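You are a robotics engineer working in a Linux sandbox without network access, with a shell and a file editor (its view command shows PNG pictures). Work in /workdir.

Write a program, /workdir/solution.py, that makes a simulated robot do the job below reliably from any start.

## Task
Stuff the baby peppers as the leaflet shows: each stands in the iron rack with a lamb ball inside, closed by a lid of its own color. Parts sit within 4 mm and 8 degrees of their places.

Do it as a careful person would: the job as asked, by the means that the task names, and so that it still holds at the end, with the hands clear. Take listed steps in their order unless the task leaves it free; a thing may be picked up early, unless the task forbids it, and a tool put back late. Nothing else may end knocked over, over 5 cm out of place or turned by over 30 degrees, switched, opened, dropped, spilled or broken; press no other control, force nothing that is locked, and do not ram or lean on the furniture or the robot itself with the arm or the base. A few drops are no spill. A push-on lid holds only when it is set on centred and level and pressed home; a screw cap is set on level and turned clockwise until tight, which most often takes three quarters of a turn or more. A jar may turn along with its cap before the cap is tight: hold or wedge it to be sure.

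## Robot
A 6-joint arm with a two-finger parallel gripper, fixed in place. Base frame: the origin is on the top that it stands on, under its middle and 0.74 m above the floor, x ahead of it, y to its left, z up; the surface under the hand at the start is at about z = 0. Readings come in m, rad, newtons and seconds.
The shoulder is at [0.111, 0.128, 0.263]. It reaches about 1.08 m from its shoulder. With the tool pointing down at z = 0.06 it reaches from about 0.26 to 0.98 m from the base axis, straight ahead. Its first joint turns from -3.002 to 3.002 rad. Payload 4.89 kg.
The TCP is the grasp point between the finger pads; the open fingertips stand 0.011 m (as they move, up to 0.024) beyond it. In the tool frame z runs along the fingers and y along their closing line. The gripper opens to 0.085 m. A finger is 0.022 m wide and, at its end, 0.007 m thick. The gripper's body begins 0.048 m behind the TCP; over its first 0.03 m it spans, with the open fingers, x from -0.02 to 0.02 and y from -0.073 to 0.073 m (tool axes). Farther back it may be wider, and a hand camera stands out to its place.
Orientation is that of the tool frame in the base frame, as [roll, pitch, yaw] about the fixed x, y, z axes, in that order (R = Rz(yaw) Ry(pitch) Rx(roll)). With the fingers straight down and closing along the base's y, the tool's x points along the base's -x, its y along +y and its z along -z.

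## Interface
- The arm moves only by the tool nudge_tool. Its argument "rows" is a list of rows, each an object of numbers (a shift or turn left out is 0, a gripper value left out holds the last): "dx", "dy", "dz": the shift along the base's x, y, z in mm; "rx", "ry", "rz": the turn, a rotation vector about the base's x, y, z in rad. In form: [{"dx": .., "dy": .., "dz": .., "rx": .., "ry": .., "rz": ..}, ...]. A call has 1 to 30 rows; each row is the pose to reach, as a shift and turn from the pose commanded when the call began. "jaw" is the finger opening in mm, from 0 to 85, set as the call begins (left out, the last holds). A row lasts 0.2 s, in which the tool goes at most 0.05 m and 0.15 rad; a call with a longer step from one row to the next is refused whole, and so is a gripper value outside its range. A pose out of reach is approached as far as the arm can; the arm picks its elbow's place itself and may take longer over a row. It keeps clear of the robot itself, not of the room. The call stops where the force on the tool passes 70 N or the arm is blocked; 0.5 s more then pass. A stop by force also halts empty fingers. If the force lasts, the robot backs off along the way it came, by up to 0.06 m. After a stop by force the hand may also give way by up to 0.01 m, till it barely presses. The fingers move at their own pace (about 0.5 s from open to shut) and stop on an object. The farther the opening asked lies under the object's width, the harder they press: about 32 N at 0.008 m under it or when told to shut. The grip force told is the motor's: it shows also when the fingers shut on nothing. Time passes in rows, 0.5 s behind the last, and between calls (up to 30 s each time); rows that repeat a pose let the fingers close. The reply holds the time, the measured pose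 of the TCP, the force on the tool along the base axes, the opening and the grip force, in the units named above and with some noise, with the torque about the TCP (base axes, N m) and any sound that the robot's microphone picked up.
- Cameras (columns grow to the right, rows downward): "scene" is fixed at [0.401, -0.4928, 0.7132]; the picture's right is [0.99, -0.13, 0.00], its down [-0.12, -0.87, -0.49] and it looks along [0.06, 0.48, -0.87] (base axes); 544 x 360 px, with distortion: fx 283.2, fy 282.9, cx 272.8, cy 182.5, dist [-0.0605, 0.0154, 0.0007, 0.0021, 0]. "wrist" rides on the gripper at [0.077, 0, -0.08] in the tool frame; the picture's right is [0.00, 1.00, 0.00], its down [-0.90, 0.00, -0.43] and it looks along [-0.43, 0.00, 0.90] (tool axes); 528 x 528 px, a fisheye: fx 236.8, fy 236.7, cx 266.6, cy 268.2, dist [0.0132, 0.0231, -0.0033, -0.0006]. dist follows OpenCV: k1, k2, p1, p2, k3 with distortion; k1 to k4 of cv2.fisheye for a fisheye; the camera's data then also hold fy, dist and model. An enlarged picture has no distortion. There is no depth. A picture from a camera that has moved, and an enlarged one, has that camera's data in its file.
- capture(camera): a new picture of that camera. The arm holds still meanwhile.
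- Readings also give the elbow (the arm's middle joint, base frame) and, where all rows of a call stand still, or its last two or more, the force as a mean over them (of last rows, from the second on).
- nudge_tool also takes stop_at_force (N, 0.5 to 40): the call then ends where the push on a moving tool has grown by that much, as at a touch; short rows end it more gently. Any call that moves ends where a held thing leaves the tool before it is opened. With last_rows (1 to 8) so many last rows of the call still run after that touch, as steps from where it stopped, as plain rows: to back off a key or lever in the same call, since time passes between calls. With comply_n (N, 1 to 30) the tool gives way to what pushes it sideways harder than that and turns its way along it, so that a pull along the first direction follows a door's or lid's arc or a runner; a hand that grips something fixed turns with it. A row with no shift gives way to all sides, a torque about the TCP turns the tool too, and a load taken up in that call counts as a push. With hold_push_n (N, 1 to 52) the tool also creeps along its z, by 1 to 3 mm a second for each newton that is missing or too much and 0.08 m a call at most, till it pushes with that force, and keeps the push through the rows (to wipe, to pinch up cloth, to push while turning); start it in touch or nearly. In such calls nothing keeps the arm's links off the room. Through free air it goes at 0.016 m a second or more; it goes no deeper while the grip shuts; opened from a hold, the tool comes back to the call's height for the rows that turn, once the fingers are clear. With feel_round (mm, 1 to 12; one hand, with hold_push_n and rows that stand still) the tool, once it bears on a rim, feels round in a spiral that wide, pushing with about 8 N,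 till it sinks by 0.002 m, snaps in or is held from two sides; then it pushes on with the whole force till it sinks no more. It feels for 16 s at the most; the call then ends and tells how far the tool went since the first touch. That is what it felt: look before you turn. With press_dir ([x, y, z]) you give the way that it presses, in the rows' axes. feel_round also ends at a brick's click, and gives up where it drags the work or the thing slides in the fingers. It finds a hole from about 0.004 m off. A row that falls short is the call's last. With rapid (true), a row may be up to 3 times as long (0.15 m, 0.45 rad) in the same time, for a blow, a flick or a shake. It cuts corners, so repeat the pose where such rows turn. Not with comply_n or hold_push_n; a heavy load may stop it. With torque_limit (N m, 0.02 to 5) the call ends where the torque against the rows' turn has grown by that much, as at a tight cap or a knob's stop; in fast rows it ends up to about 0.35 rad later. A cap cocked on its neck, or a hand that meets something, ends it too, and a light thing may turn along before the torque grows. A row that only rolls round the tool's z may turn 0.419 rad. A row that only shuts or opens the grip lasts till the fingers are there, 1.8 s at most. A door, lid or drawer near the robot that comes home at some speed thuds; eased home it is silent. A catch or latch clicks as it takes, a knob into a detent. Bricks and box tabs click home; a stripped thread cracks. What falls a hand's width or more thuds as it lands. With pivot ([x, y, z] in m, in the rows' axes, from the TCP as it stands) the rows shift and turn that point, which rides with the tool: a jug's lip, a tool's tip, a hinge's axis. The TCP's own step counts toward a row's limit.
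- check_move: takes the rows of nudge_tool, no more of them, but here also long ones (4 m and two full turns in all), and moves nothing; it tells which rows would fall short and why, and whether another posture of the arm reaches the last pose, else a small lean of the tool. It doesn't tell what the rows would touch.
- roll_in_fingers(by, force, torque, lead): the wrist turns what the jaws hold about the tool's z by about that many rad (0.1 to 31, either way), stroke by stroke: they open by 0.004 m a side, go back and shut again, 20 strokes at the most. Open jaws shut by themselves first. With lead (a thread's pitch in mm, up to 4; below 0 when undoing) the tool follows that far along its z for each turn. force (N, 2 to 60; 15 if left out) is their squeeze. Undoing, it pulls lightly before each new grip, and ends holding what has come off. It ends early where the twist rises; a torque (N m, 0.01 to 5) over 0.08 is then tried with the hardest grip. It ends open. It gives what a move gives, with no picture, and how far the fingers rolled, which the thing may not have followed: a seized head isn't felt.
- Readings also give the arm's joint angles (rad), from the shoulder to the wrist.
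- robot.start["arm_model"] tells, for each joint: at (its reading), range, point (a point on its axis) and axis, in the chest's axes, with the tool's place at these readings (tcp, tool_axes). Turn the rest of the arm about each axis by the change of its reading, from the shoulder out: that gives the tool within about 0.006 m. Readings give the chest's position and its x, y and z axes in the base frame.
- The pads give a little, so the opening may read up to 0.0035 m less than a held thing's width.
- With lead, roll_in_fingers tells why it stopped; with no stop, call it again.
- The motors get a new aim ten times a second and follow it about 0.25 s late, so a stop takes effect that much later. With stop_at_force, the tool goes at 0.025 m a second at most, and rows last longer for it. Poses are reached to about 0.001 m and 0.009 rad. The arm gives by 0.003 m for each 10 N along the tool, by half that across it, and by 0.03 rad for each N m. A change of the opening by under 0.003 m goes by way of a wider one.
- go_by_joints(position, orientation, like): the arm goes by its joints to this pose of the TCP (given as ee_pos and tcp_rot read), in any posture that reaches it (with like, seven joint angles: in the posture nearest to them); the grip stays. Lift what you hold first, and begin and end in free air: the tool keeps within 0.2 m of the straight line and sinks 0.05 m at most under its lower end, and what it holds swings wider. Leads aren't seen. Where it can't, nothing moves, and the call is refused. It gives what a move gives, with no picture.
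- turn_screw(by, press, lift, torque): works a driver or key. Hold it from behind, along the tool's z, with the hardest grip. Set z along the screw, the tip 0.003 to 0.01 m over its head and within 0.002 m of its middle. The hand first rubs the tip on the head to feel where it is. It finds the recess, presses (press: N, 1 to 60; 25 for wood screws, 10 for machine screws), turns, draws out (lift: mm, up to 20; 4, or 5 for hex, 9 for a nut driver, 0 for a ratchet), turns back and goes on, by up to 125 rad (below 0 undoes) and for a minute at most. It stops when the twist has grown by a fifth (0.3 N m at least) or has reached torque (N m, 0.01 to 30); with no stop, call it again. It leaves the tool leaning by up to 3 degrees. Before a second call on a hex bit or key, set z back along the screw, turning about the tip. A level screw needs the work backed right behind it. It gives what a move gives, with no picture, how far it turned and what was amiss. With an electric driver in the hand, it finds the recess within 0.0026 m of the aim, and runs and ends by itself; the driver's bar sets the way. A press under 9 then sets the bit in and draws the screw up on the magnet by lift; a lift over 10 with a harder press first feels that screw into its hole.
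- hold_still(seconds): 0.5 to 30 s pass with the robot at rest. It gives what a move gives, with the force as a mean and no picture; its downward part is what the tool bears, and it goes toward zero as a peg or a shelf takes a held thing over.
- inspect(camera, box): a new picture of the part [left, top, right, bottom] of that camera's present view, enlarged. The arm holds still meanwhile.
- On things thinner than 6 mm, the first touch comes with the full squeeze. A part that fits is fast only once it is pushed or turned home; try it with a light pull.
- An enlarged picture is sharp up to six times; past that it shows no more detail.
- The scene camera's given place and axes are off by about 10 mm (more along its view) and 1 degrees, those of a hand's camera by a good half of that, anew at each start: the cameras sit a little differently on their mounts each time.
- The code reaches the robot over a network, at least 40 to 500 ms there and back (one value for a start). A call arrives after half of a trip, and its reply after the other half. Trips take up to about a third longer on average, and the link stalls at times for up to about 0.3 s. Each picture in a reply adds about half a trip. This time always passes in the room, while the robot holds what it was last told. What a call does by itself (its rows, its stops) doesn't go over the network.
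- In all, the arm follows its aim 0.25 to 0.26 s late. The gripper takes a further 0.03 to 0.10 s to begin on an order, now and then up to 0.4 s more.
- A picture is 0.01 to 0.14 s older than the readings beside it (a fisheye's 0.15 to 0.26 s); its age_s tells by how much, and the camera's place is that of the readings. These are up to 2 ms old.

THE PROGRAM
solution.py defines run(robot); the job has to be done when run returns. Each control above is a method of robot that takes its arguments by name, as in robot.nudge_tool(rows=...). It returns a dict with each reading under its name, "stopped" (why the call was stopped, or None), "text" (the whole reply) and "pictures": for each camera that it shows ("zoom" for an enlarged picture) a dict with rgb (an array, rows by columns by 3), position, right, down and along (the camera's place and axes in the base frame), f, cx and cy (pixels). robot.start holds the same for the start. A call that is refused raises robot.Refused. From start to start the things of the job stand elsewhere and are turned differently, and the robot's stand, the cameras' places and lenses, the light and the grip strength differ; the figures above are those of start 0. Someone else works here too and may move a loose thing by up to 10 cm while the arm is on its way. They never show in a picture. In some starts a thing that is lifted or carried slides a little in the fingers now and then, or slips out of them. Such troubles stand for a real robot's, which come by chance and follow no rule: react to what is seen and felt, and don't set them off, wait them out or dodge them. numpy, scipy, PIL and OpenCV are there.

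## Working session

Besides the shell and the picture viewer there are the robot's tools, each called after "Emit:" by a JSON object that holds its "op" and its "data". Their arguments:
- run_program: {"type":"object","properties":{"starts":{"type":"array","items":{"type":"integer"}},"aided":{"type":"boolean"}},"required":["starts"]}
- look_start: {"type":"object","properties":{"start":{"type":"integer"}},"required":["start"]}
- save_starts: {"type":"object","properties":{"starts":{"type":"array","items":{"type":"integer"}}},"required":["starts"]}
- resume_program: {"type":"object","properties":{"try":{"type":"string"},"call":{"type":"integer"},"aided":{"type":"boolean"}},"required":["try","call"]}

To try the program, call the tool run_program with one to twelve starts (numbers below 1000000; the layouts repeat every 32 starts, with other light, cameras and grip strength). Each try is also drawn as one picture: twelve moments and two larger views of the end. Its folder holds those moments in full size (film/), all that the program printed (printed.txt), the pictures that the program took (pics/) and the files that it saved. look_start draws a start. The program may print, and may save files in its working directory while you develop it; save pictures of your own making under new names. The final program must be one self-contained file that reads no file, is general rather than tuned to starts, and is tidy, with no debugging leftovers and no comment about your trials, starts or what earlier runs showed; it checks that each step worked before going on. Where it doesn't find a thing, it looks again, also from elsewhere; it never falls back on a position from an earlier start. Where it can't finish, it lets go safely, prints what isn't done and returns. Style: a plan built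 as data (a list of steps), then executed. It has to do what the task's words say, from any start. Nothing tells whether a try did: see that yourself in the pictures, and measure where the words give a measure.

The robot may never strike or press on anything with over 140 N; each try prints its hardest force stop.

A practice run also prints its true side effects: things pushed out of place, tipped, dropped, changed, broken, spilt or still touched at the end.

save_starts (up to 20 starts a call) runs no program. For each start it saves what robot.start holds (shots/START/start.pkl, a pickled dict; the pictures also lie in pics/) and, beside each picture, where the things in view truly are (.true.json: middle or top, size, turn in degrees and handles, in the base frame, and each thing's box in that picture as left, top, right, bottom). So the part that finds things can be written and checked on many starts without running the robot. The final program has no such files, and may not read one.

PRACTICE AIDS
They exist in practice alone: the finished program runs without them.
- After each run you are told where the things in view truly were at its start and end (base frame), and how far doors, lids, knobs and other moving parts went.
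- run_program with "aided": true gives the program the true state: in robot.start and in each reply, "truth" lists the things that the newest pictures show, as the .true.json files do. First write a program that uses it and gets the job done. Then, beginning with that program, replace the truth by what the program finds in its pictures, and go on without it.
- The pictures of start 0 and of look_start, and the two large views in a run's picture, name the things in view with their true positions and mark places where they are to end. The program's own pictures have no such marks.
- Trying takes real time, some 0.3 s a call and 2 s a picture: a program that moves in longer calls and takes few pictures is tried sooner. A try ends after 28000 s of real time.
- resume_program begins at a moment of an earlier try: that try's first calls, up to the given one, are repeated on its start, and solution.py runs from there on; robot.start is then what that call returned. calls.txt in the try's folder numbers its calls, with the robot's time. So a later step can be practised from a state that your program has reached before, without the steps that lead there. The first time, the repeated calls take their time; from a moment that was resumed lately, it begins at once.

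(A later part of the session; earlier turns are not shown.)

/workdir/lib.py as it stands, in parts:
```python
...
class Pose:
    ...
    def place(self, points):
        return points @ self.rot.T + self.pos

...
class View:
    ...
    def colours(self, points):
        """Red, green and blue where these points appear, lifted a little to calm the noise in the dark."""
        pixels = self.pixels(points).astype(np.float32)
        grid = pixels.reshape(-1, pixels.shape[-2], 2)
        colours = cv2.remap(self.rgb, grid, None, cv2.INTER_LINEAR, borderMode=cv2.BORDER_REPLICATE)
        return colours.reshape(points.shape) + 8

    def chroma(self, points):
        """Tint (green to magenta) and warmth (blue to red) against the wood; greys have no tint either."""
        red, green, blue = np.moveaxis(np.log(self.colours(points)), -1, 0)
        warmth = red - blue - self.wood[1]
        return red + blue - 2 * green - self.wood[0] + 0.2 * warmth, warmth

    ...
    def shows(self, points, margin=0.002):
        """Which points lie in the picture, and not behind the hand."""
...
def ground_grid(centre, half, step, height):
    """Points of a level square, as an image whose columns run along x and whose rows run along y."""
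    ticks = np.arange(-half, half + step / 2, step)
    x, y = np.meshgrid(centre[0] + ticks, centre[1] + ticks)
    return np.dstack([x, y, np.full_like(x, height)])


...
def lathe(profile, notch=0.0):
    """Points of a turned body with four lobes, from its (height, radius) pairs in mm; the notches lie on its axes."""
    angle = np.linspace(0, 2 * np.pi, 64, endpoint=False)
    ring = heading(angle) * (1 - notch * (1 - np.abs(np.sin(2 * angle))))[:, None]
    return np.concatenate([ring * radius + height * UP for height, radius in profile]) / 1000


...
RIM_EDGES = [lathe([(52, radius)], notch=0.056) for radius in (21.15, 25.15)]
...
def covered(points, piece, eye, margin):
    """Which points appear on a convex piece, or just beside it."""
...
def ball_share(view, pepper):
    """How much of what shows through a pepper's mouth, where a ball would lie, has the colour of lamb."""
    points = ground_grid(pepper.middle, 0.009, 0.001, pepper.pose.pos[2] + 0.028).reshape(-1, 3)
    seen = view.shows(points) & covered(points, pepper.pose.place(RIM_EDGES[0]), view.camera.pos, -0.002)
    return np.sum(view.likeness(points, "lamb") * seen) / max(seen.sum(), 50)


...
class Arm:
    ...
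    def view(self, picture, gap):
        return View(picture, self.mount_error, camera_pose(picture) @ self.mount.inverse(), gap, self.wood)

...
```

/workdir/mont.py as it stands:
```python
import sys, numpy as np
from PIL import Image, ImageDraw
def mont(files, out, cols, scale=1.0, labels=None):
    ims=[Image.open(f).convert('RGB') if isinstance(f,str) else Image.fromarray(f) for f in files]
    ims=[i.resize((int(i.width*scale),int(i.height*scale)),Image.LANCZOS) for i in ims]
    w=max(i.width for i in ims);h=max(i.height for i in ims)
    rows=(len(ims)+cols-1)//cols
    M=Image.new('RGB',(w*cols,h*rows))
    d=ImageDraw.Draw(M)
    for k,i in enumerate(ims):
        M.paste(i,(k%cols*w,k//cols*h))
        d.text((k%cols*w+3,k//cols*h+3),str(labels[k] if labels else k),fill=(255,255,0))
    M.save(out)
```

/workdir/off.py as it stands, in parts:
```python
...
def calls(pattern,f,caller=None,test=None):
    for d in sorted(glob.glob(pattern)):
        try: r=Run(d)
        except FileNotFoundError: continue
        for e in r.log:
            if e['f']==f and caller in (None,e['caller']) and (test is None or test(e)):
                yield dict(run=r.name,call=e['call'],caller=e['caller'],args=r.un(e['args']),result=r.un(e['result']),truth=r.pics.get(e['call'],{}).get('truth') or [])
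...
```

```bash
cd /workdir; cat off.py; cat t11.py; ls runs/014_start52 runs/014_start52/* | head -40; grep -v '^$' runs/014_start52/printed.txt | cut -c1-220 | head -150
```

```text
from lib import *
import lib,glob,pickle,time
from mont import mont
np.set_printoptions(precision=1,suppress=True,linewidth=190)
class Run:
    def __init__(s,d):
        s.name=d.split('/')[1]; s.log,s.pics=pickle.load(open(d.rstrip('/')+'/log.pkl','rb'))
    def pic(s,n):
        p=dict(s.pics[n]); p['rgb']=cv2.imdecode(p['jpg'],1)[...,::-1].copy(); return p
    def un(s,x):
        if isinstance(x,tuple):
            if x[0]=='View': return View(s.pic(x[1]),s.un(x[2]),s.un(x[3]),x[4],x[5])
            if x[0]=='Part': return Part(x[1],x[2],s.un(x[3]),x[4])
            if x[0]=='Pose': return Pose(x[1],x[2])
            if x[0]=='Room':
                r=Room.__new__(Room); r.corner,r.tall,r.low=x[1],x[2].astype(float),x[3].astype(float); return r
        if isinstance(x,list): return [s.un(y) for y in x]
        return x
def calls(pattern,f,caller=None,test=None):
    for d in sorted(glob.glob(pattern)):
        try: r=Run(d)
        except FileNotFoundError: continue
        for e in r.log:
            if e['f']==f and caller in (None,e['caller']) and (test is None or test(e)):
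                yield dict(run=r.name,call=e['call'],caller=e['caller'],args=r.un(e['args']),result=r.un(e['result']),truth=r.pics.get(e['call'],{}).get('truth') or [])
def centre(p): return p.pose.place({'pepper':0.026,'lid':0.02,'ball':0}[p.kind]*UP)
def match(p,T,r=0.012):
    same=[t for t in T if p.colour in t['name'] and ('lid' in t['name'])==(p.kind=='lid') and np.linalg.norm(t['centre']-centre(p))<r]
    return min(same,key=lambda t:np.linalg.norm(t['centre']-centre(p))) if same else None
def err(p,t): return np.append(1000*(centre(p)-t['centre']),np.degrees(wrap(p.pose.yaw-np.radians(t['yaw']),QUARTER)))
def draw(p,v,others=(),size=320):
    im=cv2.resize(v.lens['rgb'],(size,size),interpolation=cv2.INTER_AREA); k=size/528
    pts,n,o,f=measure(p,v,0.0015,others)
    for q,ff in zip(v.pixels(pts),f): cv2.circle(im,(int(q[0]*k+.5),int(q[1]*k+.5)),1,(0,255,255) if ff else (255,0,255),-1)
    return im
from off import *
import sys
R={}
for e in calls(sys.argv[1],'best_fit'):
    part,views,free,others=e['args']
    if e['call']>290 and e['call']<480: continue
    p=best_fit(*e['args']); t=match(p,e['truth'])
    if t: R.setdefault((e['caller'],p.kind),[]).append(np.r_[err(p,t)*[1,1,1,p.kind!='ball'],np.degrees(p.pose.tilt),100*p.score])
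    if e['caller']=='put_down' and p.kind=='lid': print(e['call'],[(round(q.score,2),round(np.degrees(wrap(q.pose.yaw-part.pose.yaw,QUARTER)))) for q in [fit(part.at(part.pose.spun(s)),views,free,others) for s in (0,.52,-.52)]])
for k,v in R.items():
    v=np.array(v); print(k,len(v),'mean',v.mean(0),'max',np.abs(v).max(0),'minscore',v[:,-1].min().round())
runs/014_start52/calls.txt
runs/014_start52/film.png
runs/014_start52/log.pkl
runs/014_start52/printed.txt
runs/014_start52/solution.py

runs/014_start52:
calls.txt
film
film.png
log.pkl
pics
printed.txt
solution.py

runs/014_start52/film:
00_0s.png
01_42s.png
02_78s.png
03_113s.png
04_167s.png
05_235s.png
06_362s.png
07_505s.png
08_670s.png
09_790s.png
10_928s.png
11_1066s.png

runs/014_start52/pics:
000_scene.json
000_scene.png
000_wrist.json
000_wrist.png
001_scene.json
001_scene.png
005_wrist.json
005_wrist.png
007_wrist.json
007_wrist.png
   [20] survey/calibrate 0.0001
   [20] survey/find_parts 18 yellow pepper 0.80, red pepper 0.69, red pepper 0.67, yellow pepper 0.53
-- red pepper at hole 4
   grasp cost 0.00 tilt 0 width 0.049
   [22] pick_up/best_fit red pepper 0.85 at [ 0.486 -0.147  0.029] moved [-1.9 -0.1  0. ] tilt 0 | err [0.1 0.8 0. ] yaw -1 true tilt 0
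   [28] put_down/best_fit red pepper 0.90 at [ 0.718 -0.321  0.074] moved [ 0.3 -0.2  0.3] tilt 1 | err [-0.1  0.3  0.2] yaw 0 true tilt 0
   [28] sees_place/refine_rack 1.0000 moved [-0.4  0.   0. ]
   [35] confirm/best_fit red pepper 0.93 at [ 0.718 -0.319  0.035] moved [ 0.8  0.3 -0.1] tilt 1 | err [ 0.1  0.5 -0.1] yaw -1 true tilt 0
-- green pepper at hole 1
   grasp cost 0.00 tilt 0 width 0.049
   [37] pick_up/best_fit green pepper 0.87 at [ 0.581 -0.07   0.029] moved [-0.   1.9 -0. ] tilt 0 | err [-0.1 -0.2 -0. ] yaw 0 true tilt 0
   [43] put_down/best_fit green pepper 0.90 at [ 0.659 -0.373  0.075] moved [ 0.3  0.  -0.1] tilt 0 | err [ 0.3 -0.4 -0.3] yaw -1 true tilt 1
   [43] sees_place/refine_rack 1.0000 moved [-0.1  0.   0. ]
   [50] confirm/best_fit green pepper 0.94 at [ 0.66  -0.374  0.035] moved [-0.2 -0.2  0.3] tilt 0 | err [-0.6 -0.7  0.3] yaw -0 true tilt 0
-- yellow pepper at hole 5
   grasp cost 0.01 tilt 5 width 0.049
   [52] pick_up/best_fit yellow pepper 0.87 at [ 0.406 -0.325  0.029] moved [-1.3  1.8 -0. ] tilt 0 | err [ 0.6  0.7 -0. ] yaw 0 true tilt 0
   [59] put_down/best_fit yellow pepper 0.87 at [ 0.665 -0.264  0.072] moved [ 0.8 -0.5 -0.1] tilt 1 | err [ 0.  -0.1 -0.1] yaw -0 true tilt 0
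   [59] sees_place/refine_rack 1.0000 moved [0.  0.3 0. ]
   [68] confirm/best_fit yellow pepper 0.90 at [ 0.664 -0.263  0.034] moved [ 1.  -0.  -0.6] tilt 1 | err [ 0.5  0.2 -0.6] yaw 1 true tilt 0
-- yellow pepper at hole 2
   grasp cost 0.00 tilt 0 width 0.049
   [70] pick_up/best_fit yellow pepper 0.79 at [0.578 0.035 0.029] moved [-0.4  1.9  0. ] tilt 0 | err [ 0.5 -0.2  0. ] yaw 2 true tilt 0
   [77] put_down/best_fit yellow pepper 0.83 at [ 0.607 -0.317  0.073] moved [ 0.3 -0.5 -0.3] tilt 0 | err [ 0.5 -0.1  0. ] yaw 1 true tilt 1
   [77] sees_place/refine_rack 1.0000 moved [0.3 0.2 0. ]
   [84] confirm/best_fit yellow pepper 0.92 at [ 0.607 -0.315  0.035] moved [ 0.1  0.4 -0.5] tilt 1 | err [ 0.3 -0.5 -0.5] yaw -0 true tilt 0
-- green pepper at hole 6
   grasp cost 0.01 tilt 5 width 0.049
   [86] pick_up/best_fit green pepper 0.89 at [ 0.337 -0.197  0.029] moved [-0.7  1.1  0. ] tilt 0 | err [ 0.2 -0.  -0. ] yaw -0 true tilt 0
   [92] put_down/best_fit green pepper 0.88 at [ 0.61  -0.205  0.074] moved [ 0.1 -0.  -0.1] tilt 1 | err [ 0.5 -0.3  0.1] yaw -2 true tilt 0
   [92] sees_place/refine_rack 1.0000 moved [-0.3 -0.4  0. ]
   [101] confirm/best_fit green pepper 0.94 at [ 0.61  -0.207  0.035] moved [-0.  -0.5 -0. ] tilt 0 | err [ 0.3  0.  -0. ] yaw 0 true tilt 0
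-- red pepper at hole 3
   grasp cost 0.00 tilt 0 width 0.049
   [103] pick_up/best_fit red pepper 0.83 at [ 0.384 -0.128  0.029] moved [-1.8  1.6  0. ] tilt 0 
   [110] put_down/best_fit red pepper 0.91 at [ 0.552 -0.26   0.073] moved [ 0.1 -0.   0. ] tilt 0 
   [110] sees_place/refine_rack 1.0000 moved [0.1 0.4 0. ]
   [119] confirm/best_fit red pepper 0.92 at [ 0.555 -0.259  0.035] moved [1.1 0.2 0. ] tilt 1 
-- lamb ball at hole 1
   grasp cost 0.00 tilt 0 width 0.033
   [121] pick_up/best_fit lamb ball 0.82 at [ 0.636 -0.115  0.018] moved [-1.7 -0.4  0. ] tilt 0 | err [-0.7  0.5  2. ] yaw 26 true tilt 0
   [127] put_down/best_fit lamb ball 0.76 at [ 0.658 -0.374  0.088] moved [-0.3  0.6 -1. ] tilt 0 | err [-1.1  0.9  0.9] yaw 25 true tilt 1
   [127] sees_place/fit green pepper 0.83 at [ 0.66  -0.373  0.035] moved [0.  0.5 0. ] tilt 0 | err [-0.5  0.8  0.3] yaw -1 true tilt 0
   [136] confirm/ball_share 0.92
-- lamb ball at hole 3
   grasp cost 0.29 tilt 5 width 0.033
   [138] pick_up/best_fit lamb ball 0.73 at [ 0.69  -0.145  0.018] moved [-1.6 -1.2  0. ] tilt 0 | err [ 1.4  0.6 -2. ] yaw -45 true tilt 0
   [143] put_down/best_fit lamb ball 0.42 at [ 0.555 -0.259  0.088] moved [-0.  -0.   0.6] tilt 0 | err [ 1.  -1.4 -2. ] yaw -45 true tilt 1
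   [143] sees_place/fit red pepper 0.83 at [ 0.555 -0.259  0.035] moved [-0.2  0.1 -0. ] tilt 1 
   [152] confirm/ball_share 0.94
-- lamb ball at hole 2
   grasp cost 0.25 tilt 20 width 0.033
   [154] pick_up/best_fit lamb ball 0.71 at [ 0.78  -0.237  0.018] moved [1.2 0.2 0. ] tilt 0 | err [ 0.1  0.1 -2. ] yaw 35 true tilt 0
   [161] put_down/best_fit lamb ball 0.50 at [ 0.607 -0.315  0.088] moved [-0.2  0.3  0.1] tilt 0 | err [-0.6  0.9 -2.1] yaw 33 true tilt 0
   [161] sees_place/fit yellow pepper 0.86 at [ 0.607 -0.315  0.035] moved [-0.1  0.  -0. ] tilt 1 | err [ 0.3 -0.4 -0.5] yaw -0 true tilt 0
   [167] confirm/ball_share 0.91
-- lamb ball at hole 4
   grasp cost 0.12 tilt 5 width 0.033
   [169] pick_up/best_fit lamb ball 0.71 at [ 0.737 -0.191  0.018] moved [-0.1  1.3  0. ] tilt 0 | err [ 1.8  1.2 -2. ] yaw -5 true tilt 0
   [175] put_down/best_fit lamb ball 0.45 at [ 0.72  -0.318  0.088] moved [-0.3  0.3  0.1] tilt 0 | err [ 2.  -1.2 -2. ] yaw -4 true tilt 1
   [175] sees_place/fit red pepper 0.81 at [ 0.718 -0.32   0.035] moved [-0.1 -0.4 -0. ] tilt 1 | err [-0.   0.  -0.1] yaw -1 true tilt 0
   [184] confirm/ball_share 0.93
-- lamb ball at hole 6
   grasp cost 0.98 tilt 40 width 0.033
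   [186] pick_up/best_fit lamb ball 0.79 at [ 0.817 -0.199  0.018] moved [-1.  -0.9  0. ] tilt 0 
   [193] put_down/best_fit lamb ball 0.63 at [ 0.611 -0.207  0.087] moved [ 0.  -0.1  0. ] tilt 0 
   [193] sees_place/fit green pepper 0.81 at [ 0.611 -0.207  0.035] moved [ 0.3  0.2 -0. ] tilt 0 | err [ 0.7  0.2 -0. ] yaw 0 true tilt 0
   [202] confirm/ball_share 0.91
-- lamb ball at hole 5
   grasp cost 1.04 tilt 40 width 0.033
   [204] pick_up/best_fit lamb ball 0.68 at [ 0.771 -0.154  0.018] moved [ 1.4 -1.1  0. ] tilt 0 | err [ 0.3  0.7 -2. ] yaw 25 true tilt 0
   [211] put_down/best_fit lamb ball 0.65 at [ 0.665 -0.262  0.087] moved [ 0.4 -0.2  0.2] tilt 0 | err [-0.7  0.1 -2.2] yaw 22 true tilt 1
   [211] sees_place/fit yellow pepper 0.80 at [ 0.664 -0.263  0.034] moved [-0.2 -0.1  0. ] tilt 1 | err [ 0.3  0.1 -0.6] yaw 1 true tilt 0
   [220] confirm/ball_share 0.95
-- red lid at hole 3
   grasp cost 0.00 tilt 0 width 0.01
   [222] pick_up/best_fit red lid 0.78 at [ 0.677 -0.542  0.01 ] moved [-0.4  1.4  0. ] tilt 0 
   [229] put_down/best_fit red lid 0.88 at [ 0.554 -0.259  0.083] moved [ 0.3  0.1 -0.4] tilt 0 
   [229] sees_place/fit red pepper 0.78 at [ 0.554 -0.259  0.035] moved [-0.   0.2  0. ] tilt 1 
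   [236] confirm/best_fit red lid 0.87 at [ 0.554 -0.258  0.062] moved [-0.2  1.4  0. ] tilt 1 
-- green lid at hole 6
   grasp cost 0.00 tilt 0 width 0.01
   [238] pick_up/best_fit green lid 0.92 at [ 0.83  -0.378  0.01 ] moved [-0.3 -0.2  0. ] tilt 0 | err [ 0.7 -0.4  0. ] yaw 1 true tilt 0
   [245] put_down/best_fit green lid 0.95 at [ 0.612 -0.207  0.081] moved [ 0.1  0.1 -0.4] tilt 1 | err [ 0.4 -0.2 -0.3] yaw 2 true tilt 1
   [245] sees_place/fit green pepper 0.78 at [ 0.61  -0.208  0.035] moved [-0.7 -0.7 -0. ] tilt 0 | err [-0.1  0.5 -0. ] yaw 0 true tilt 0
   [252] confirm/best_fit green lid 0.95 at [ 0.608 -0.207  0.062] moved [-1.5  0.4 -0. ] tilt 0 | err [ 0.5 -0.1 -0. ] yaw 1 true tilt 0
-- yellow lid at hole 2
   grasp cost 0.00 tilt 0 width 0.01
   [254] pick_up/best_fit yellow lid 0.88 at [ 0.735 -0.475  0.01 ] moved [ 0.6 -1.   0. ] tilt 0 | err [ 0.6 -0.1  0. ] yaw -1 true tilt 0
   [260] put_down/best_fit yellow lid 0.80 at [ 0.606 -0.317  0.083] moved [ 0.6 -0.4 -0.4] tilt 0 | err [ 0.  -0.6 -0.2] yaw -4 true tilt 1
   [260] sees_place/fit yellow pepper 0.75 at [ 0.607 -0.315  0.035] moved [0.1 0.3 0. ] tilt 1 | err [ 0.4 -0.2 -0.5] yaw -0 true tilt 0
   [268] confirm/best_fit yellow lid 0.91 at [ 0.607 -0.315  0.062] moved [-0.1  0.6 -0.3] tilt 0 | err [ 0.3  0.5 -0.3] yaw -0 true tilt 0
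-- yellow lid at hole 5
   grasp cost 0.01 tilt 5 width 0.01
   [270] pick_up/best_fit yellow lid 0.88 at [ 0.877 -0.288  0.01 ] moved [-1.  -0.4  0. ] tilt 0 | err [-0.1 -0.5  0. ] yaw 1 true tilt 0
   [276] put_down/best_fit yellow lid 0.77 at [ 0.664 -0.263  0.083] moved [ 0.  -0.  -0.2] tilt 0 | err [ 0.4 -0.5  0.4] yaw -29 true tilt 0
   [276] sees_place/fit yellow pepper 0.62 at [ 0.665 -0.263  0.034] moved [0.7 0.1 0. ] tilt 1 | err [ 1.1 -0.8 -0.6] yaw 1 true tilt 0
   [285] confirm/best_fit yellow lid 0.86 at [ 0.665 -0.264  0.062] moved [ 0.  -0.9 -0.4] tilt 1 | err [ 0.4 -0.6 -0.4] yaw -0 true tilt 0
yellow lid at hole 5: it does not sit right
   [287] confirm/best_fit yellow lid 0.87 at [ 0.665 -0.264  0.061] moved [ 0.1 -0.8 -0.6] tilt 1 | err [ 0.4 -0.5 -0.6] yaw -0 true tilt 0
   [293] search/find_strays 0 
   [299] search/find_pose yellow lid 0.41 at [ 0.674 -0.274  0.046] moved [ 16.5 -17.1  -4.6] tilt 84 | err [  0.8  -4.7 -24.5] yaw -22 true tilt 0
   [307] search/find_strays 0 
   [313] search/find_strays 0 
yellow lid at hole 5: it was not found
   [315] confirm/best_fit yellow lid 0.88 at [ 0.665 -0.263  0.062] moved [ 0.2 -0.8 -0.4] tilt 1 | err [ 0.5 -0.5 -0.4] yaw -1 true tilt 0
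   [321] search/find_strays 0 
   [327] search/find_pose yellow lid 0.21 at [ 0.655 -0.307 -0.01 ] moved [ 19.1 -27.4  -8.1] tilt 99 
   [335] search/find_strays 0 
   [341] search/find_strays 0 
yellow lid at hole 5: it was not found
   [343] confirm/best_fit yellow lid 0.89 at [ 0.665 -0.264  0.062] moved [ 0.  -0.8 -0.3] tilt 1 | err [ 0.3 -0.5 -0.3] yaw 0 true tilt 0
   [349] search/find_strays 0 
   [355] search/find_pose yellow lid 0.00 at [ 0.615 -0.299  0.018] moved [-22.2  -0.3  13.3] tilt 62 
   [363] search/find_strays 0 
   [369] search/find_strays 0 
yellow lid at hole 5: it was not found
   [371] confirm/best_fit yellow lid 0.89 at [ 0.665 -0.264  0.062] moved [-0.  -0.8 -0.4] tilt 1 | err [ 0.3 -0.6 -0.4] yaw 0 true tilt 0
   [377] search/find_strays 0 
   [383] search/find_pose yellow lid 0.16 at [ 0.665 -0.292  0.016] moved [32.8 -8.1 23.3] tilt 137 
   [391] search/find_strays 0 
   [397] search/find_strays 0 
yellow lid at hole 5: it was not found
   [399] confirm/best_fit yellow lid 0.87 at [ 0.665 -0.264  0.062] moved [ 0.1 -0.8 -0.3] tilt 1 | err [ 0.4 -0.6 -0.3] yaw 0 true tilt 0
   [405] search/find_strays 0 
   [411] search/find_pose yellow lid 0.25 at [ 0.655 -0.3    0.002] moved [ 20.4 -16.   10.2] tilt 144 
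   [419] search/find_strays 0 
   [425] search/find_strays 0 
yellow lid at hole 5: it was not found
   [427] confirm/best_fit yellow lid 0.88 at [ 0.665 -0.263  0.062] moved [ 0.1 -0.7 -0.4] tilt 1 | err [ 0.4 -0.4 -0.4] yaw -0 true tilt 0
   [433] search/find_strays 0 
   [439] search/find_pose yellow lid 0.25 at [ 0.656 -0.3    0.002] moved [ 20.5 -16.1  10.2] tilt 143 
   [447] search/find_strays 0 
   [453] search/find_strays 0 
yellow lid at hole 5: it was not found
   [455] confirm/best_fit yellow lid 0.88 at [ 0.665 -0.264  0.062] moved [ 0.  -0.9 -0.3] tilt 1 | err [ 0.3 -0.6 -0.3] yaw -0 true tilt 0
   [461] search/find_strays 0 
   [467] search/find_pose yellow lid 0.00 at [ 0.648 -0.305  0.002] moved [ 6.8 -8.9 -4. ] tilt 53 
   [475] search/find_strays 0 
   [481] search/find_strays 0 
yellow lid at hole 5: it was not found
-- green lid at hole 1
   grasp cost 0.23 tilt 25 width 0.01
   [483] pick_up/best_fit green lid 0.89 at [ 0.873 -0.474  0.01 ] moved [1.1 0.1 0. ] tilt 0 | err [ 0. -0. -0.] yaw -3 true tilt 0
   [488] put_down/best_fit green lid 0.96 at [ 0.661 -0.373  0.08 ] moved [ 0.6 -0.2 -0.3] tilt 0 | err [ 0.2 -0.5  0.2] yaw -1 true tilt 0
   [488] sees_place/fit green pepper 0.72 at [ 0.66  -0.374  0.035] moved [-0.5 -0.3 -0. ] tilt 0 | err [-1.   0.5  0.3] yaw 1 true tilt 0
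   [496] confirm/best_fit green lid 0.88 at [ 0.659 -0.373  0.062] moved [-0.9  0.3  0.2] tilt 0 | err [ 0.  -0.3  0.2] yaw -2 true tilt 0
-- red lid at hole 4
   grasp cost 0.37 tilt 25 width 0.01
   [498] pick_up/best_fit red lid 0.83 at [ 0.94  -0.412  0.01 ] moved [-1.1 -0.7 -0. ] tilt 0 | err [-0.2  0.2  0. ] yaw 5 true tilt 0
```

View /workdir/start0/pics/000_scene.png

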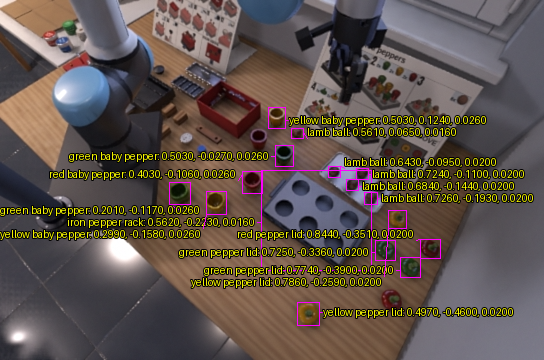

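```bash
cd /workdir; cat > t13.py <<'E'
from off import *
for e in calls('runs/014*','best_fit','confirm'):
    p=e['result']
    if p.kind=='pepper': print(e['call'],p,round(ball_share(e['args'][1][0],p),2))
E
python3 t13.py; cat tr.py | head -30; cat mont.py; grep -n "left the tool" -B3 -A3 runs/012_start47/calls.txt | cut -c1-400 | head -30
```

```text
35 red pepper 0.3
50 green pepper 0.0
68 yellow pepper 0.03
84 yellow pepper 0.01
101 green pepper 0.0
119 red pepper 0.32
import json,pickle,numpy as np
def truth(s):
    T={}
    for c in ('scene','wrist'):
        for t in json.load(open(f'shots/{s}/pics/000_{c}.true.json'))['things']:
            T[(t['name'],tuple(t['centre']))]=t
    return list(T.values())
def start(s): return pickle.load(open(f'shots/{s}/start.pkl','rb'))
def room(s):
    r=[t for t in truth(s) if 'rack' in t['name']][0]
    a=np.radians(round(r['yaw']/45)*45)
    R=np.array([[np.cos(a),-np.sin(a)],[np.sin(a),np.cos(a)]])
    p=R.T@r['centre'][:2]
    off=round((p[0]-0.555)/0.05)*0.05
    return a,R,off,p
import sys, numpy as np
from PIL import Image, ImageDraw
def mont(files, out, cols, scale=1.0, labels=None):
    ims=[Image.open(f).convert('RGB') if isinstance(f,str) else Image.fromarray(f) for f in files]
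    ims=[i.resize((int(i.width*scale),int(i.height*scale)),Image.LANCZOS) for i in ims]
    w=max(i.width for i in ims);h=max(i.height for i in ims)
    rows=(len(ims)+cols-1)//cols
    M=Image.new('RGB',(w*cols,h*rows))
    d=ImageDraw.Draw(M)
    for k,i in enumerate(ims):
        M.paste(i,(k%cols*w,k//cols*h))
        d.text((k%cols*w+3,k//cols*h+3),str(labels[k] if labels else k),fill=(255,255,0))
    M.save(out)
```

```bash
cd /workdir; cat > t13.py <<'E'
from off import *
ims=[];L=[]
def stats(view,pepper):
    points = ground_grid(pepper.middle, 0.009, 0.001, pepper.pose.pos[2] + 0.028).reshape(-1, 3)
    seen = view.shows(points) & covered(points, pepper.pose.place(RIM_EDGES[0]), view.camera.pos, -0.002)
    t,w=view.chroma(points); rim=pepper.pose.place(lathe([(52,23.2)],0.056)); tr,wr=view.chroma(rim)
    return f'n{seen.sum()} tint {np.median(t[seen]):.2f} warm {np.median(w[seen]):.2f} col {np.median(view.colours(points)[seen],0)} rim {np.median(tr):.2f} {np.median(wr):.2f} {np.median(view.colours(rim),0)}'
for e in calls('runs/01[24]*','best_fit','confirm'):
    p=e['result']
    if p.kind=='pepper' and p.colour=='red': print(e['run'],e['call'],p,round(ball_share(e['args'][1][0],p),2),stats(e['args'][1][0],p)); ims.append(e['args'][1][0].lens['rgb'])
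for e in calls('runs/01[24]*','ball_share','confirm'):
    v,p=e['args']
    print(e['run'],e['call'],p,round(ball_share(v,p),2),stats(v,p))
    if p.colour=='red': ims.append(v.lens['rgb'])
mont(ims[:8],'v/a.png',4,0.6)
E
python3 t13.py; ls runs/012*/
```

```text
runs/012_start44/:
calls.txt
film.png
log.pkl
printed.txt
solution.py

runs/012_start45/:
calls.txt
film.png
log.pkl
printed.txt
solution.py

runs/012_start46/:
calls.txt
film.png
log.pkl
printed.txt
solution.py

runs/012_start47/:
calls.txt
film.png
log.pkl
printed.txt
solution.py

runs/012_start48/:
calls.txt
film.png
printed.txt
solution.py

runs/012_start49/:
calls.txt
film.png
log.pkl
printed.txt
solution.py

runs/012_start50/:
calls.txt
film.png
printed.txt
solution.py

runs/012_start51/:
calls.txt
film.png
log.pkl
printed.txt
solution.pyTraceback (most recent call last):
  File "/workdir/t13.py", line 8, in <module>
    for e in calls('runs/01[24]*','best_fit','confirm'):
             ~~~~~^^^^^^^^^^^^^^^^^^^^^^^^^^^^^^^^^^^^^
  File "/workdir/off.py", line 21, in calls
    try: r=Run(d)
           ~~~^^^
  File "/workdir/off.py", line 7, in __init__
    s.name=d.split('/')[1]; s.log,s.pics=pickle.load(open(d.rstrip('/')+'/log.pkl','rb'))
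                            ^^^^^^^^^^^^
ValueError: too many values to unpack (expected 2)
```

View /workdir/v/a.png

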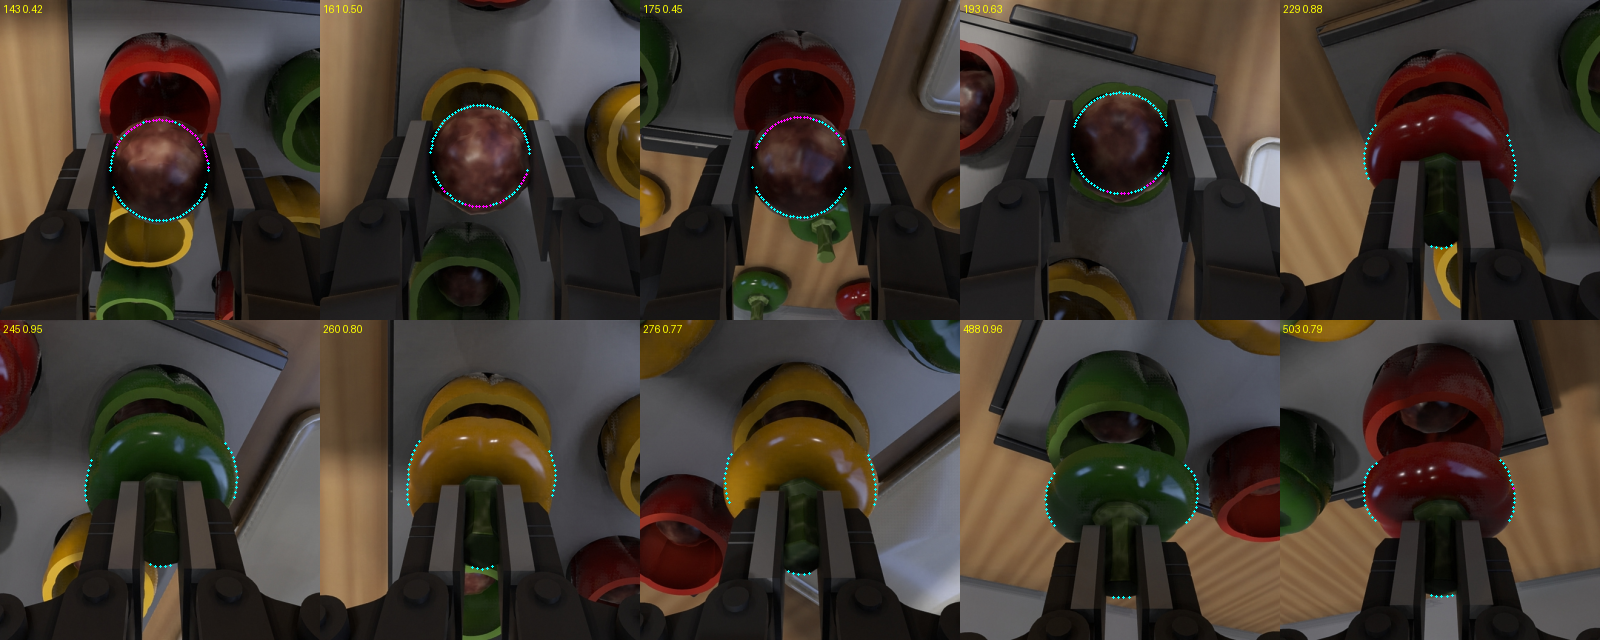

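```bash
cd /workdir; sed -i "s/01\[24\]\*/014*/" t13.py; python3 t13.py
```

```text
014_start52 35 red pepper 0.3 n361 tint 0.98 warm 0.37 col [30.1 12.  11.8] rim 1.10 0.83 [96.7 33.8 28. ]
014_start52 119 red pepper 0.32 n361 tint 1.00 warm 0.38 col [26.8 10.8 10.8] rim 1.22 1.00 [99.4 29.9 22.8]
014_start52 136 green pepper 0.89 n360 tint 0.38 warm 0.05 col [34.2 22.8 20.1] rim -0.96 -0.00 [56.  74.6 35.4]
014_start52 152 red pepper 0.94 n361 tint 0.49 warm 0.10 col [39.  24.6 22.9] rim 1.20 0.98 [98.1 29.1 22.9]
014_start52 167 yellow pepper 0.9 n361 tint 0.38 warm 0.11 col [42.1 28.  24.2] rim -0.64 0.89 [127.   99.9  32.2]
014_start52 184 red pepper 0.91 n361 tint 0.52 warm 0.10 col [35.1 20.5 19.7] rim 1.12 0.83 [92.  31.  24.2]
014_start52 202 green pepper 0.9 n361 tint 0.38 warm 0.04 col [40.2 27.7 25.3] rim -1.04 0.02 [60.7 83.2 38.2]
014_start52 220 yellow pepper 0.94 n361 tint 0.39 warm 0.09 col [40.8 26.6 23.8] rim -0.60 0.78 [115.3  92.3  32.5]
```

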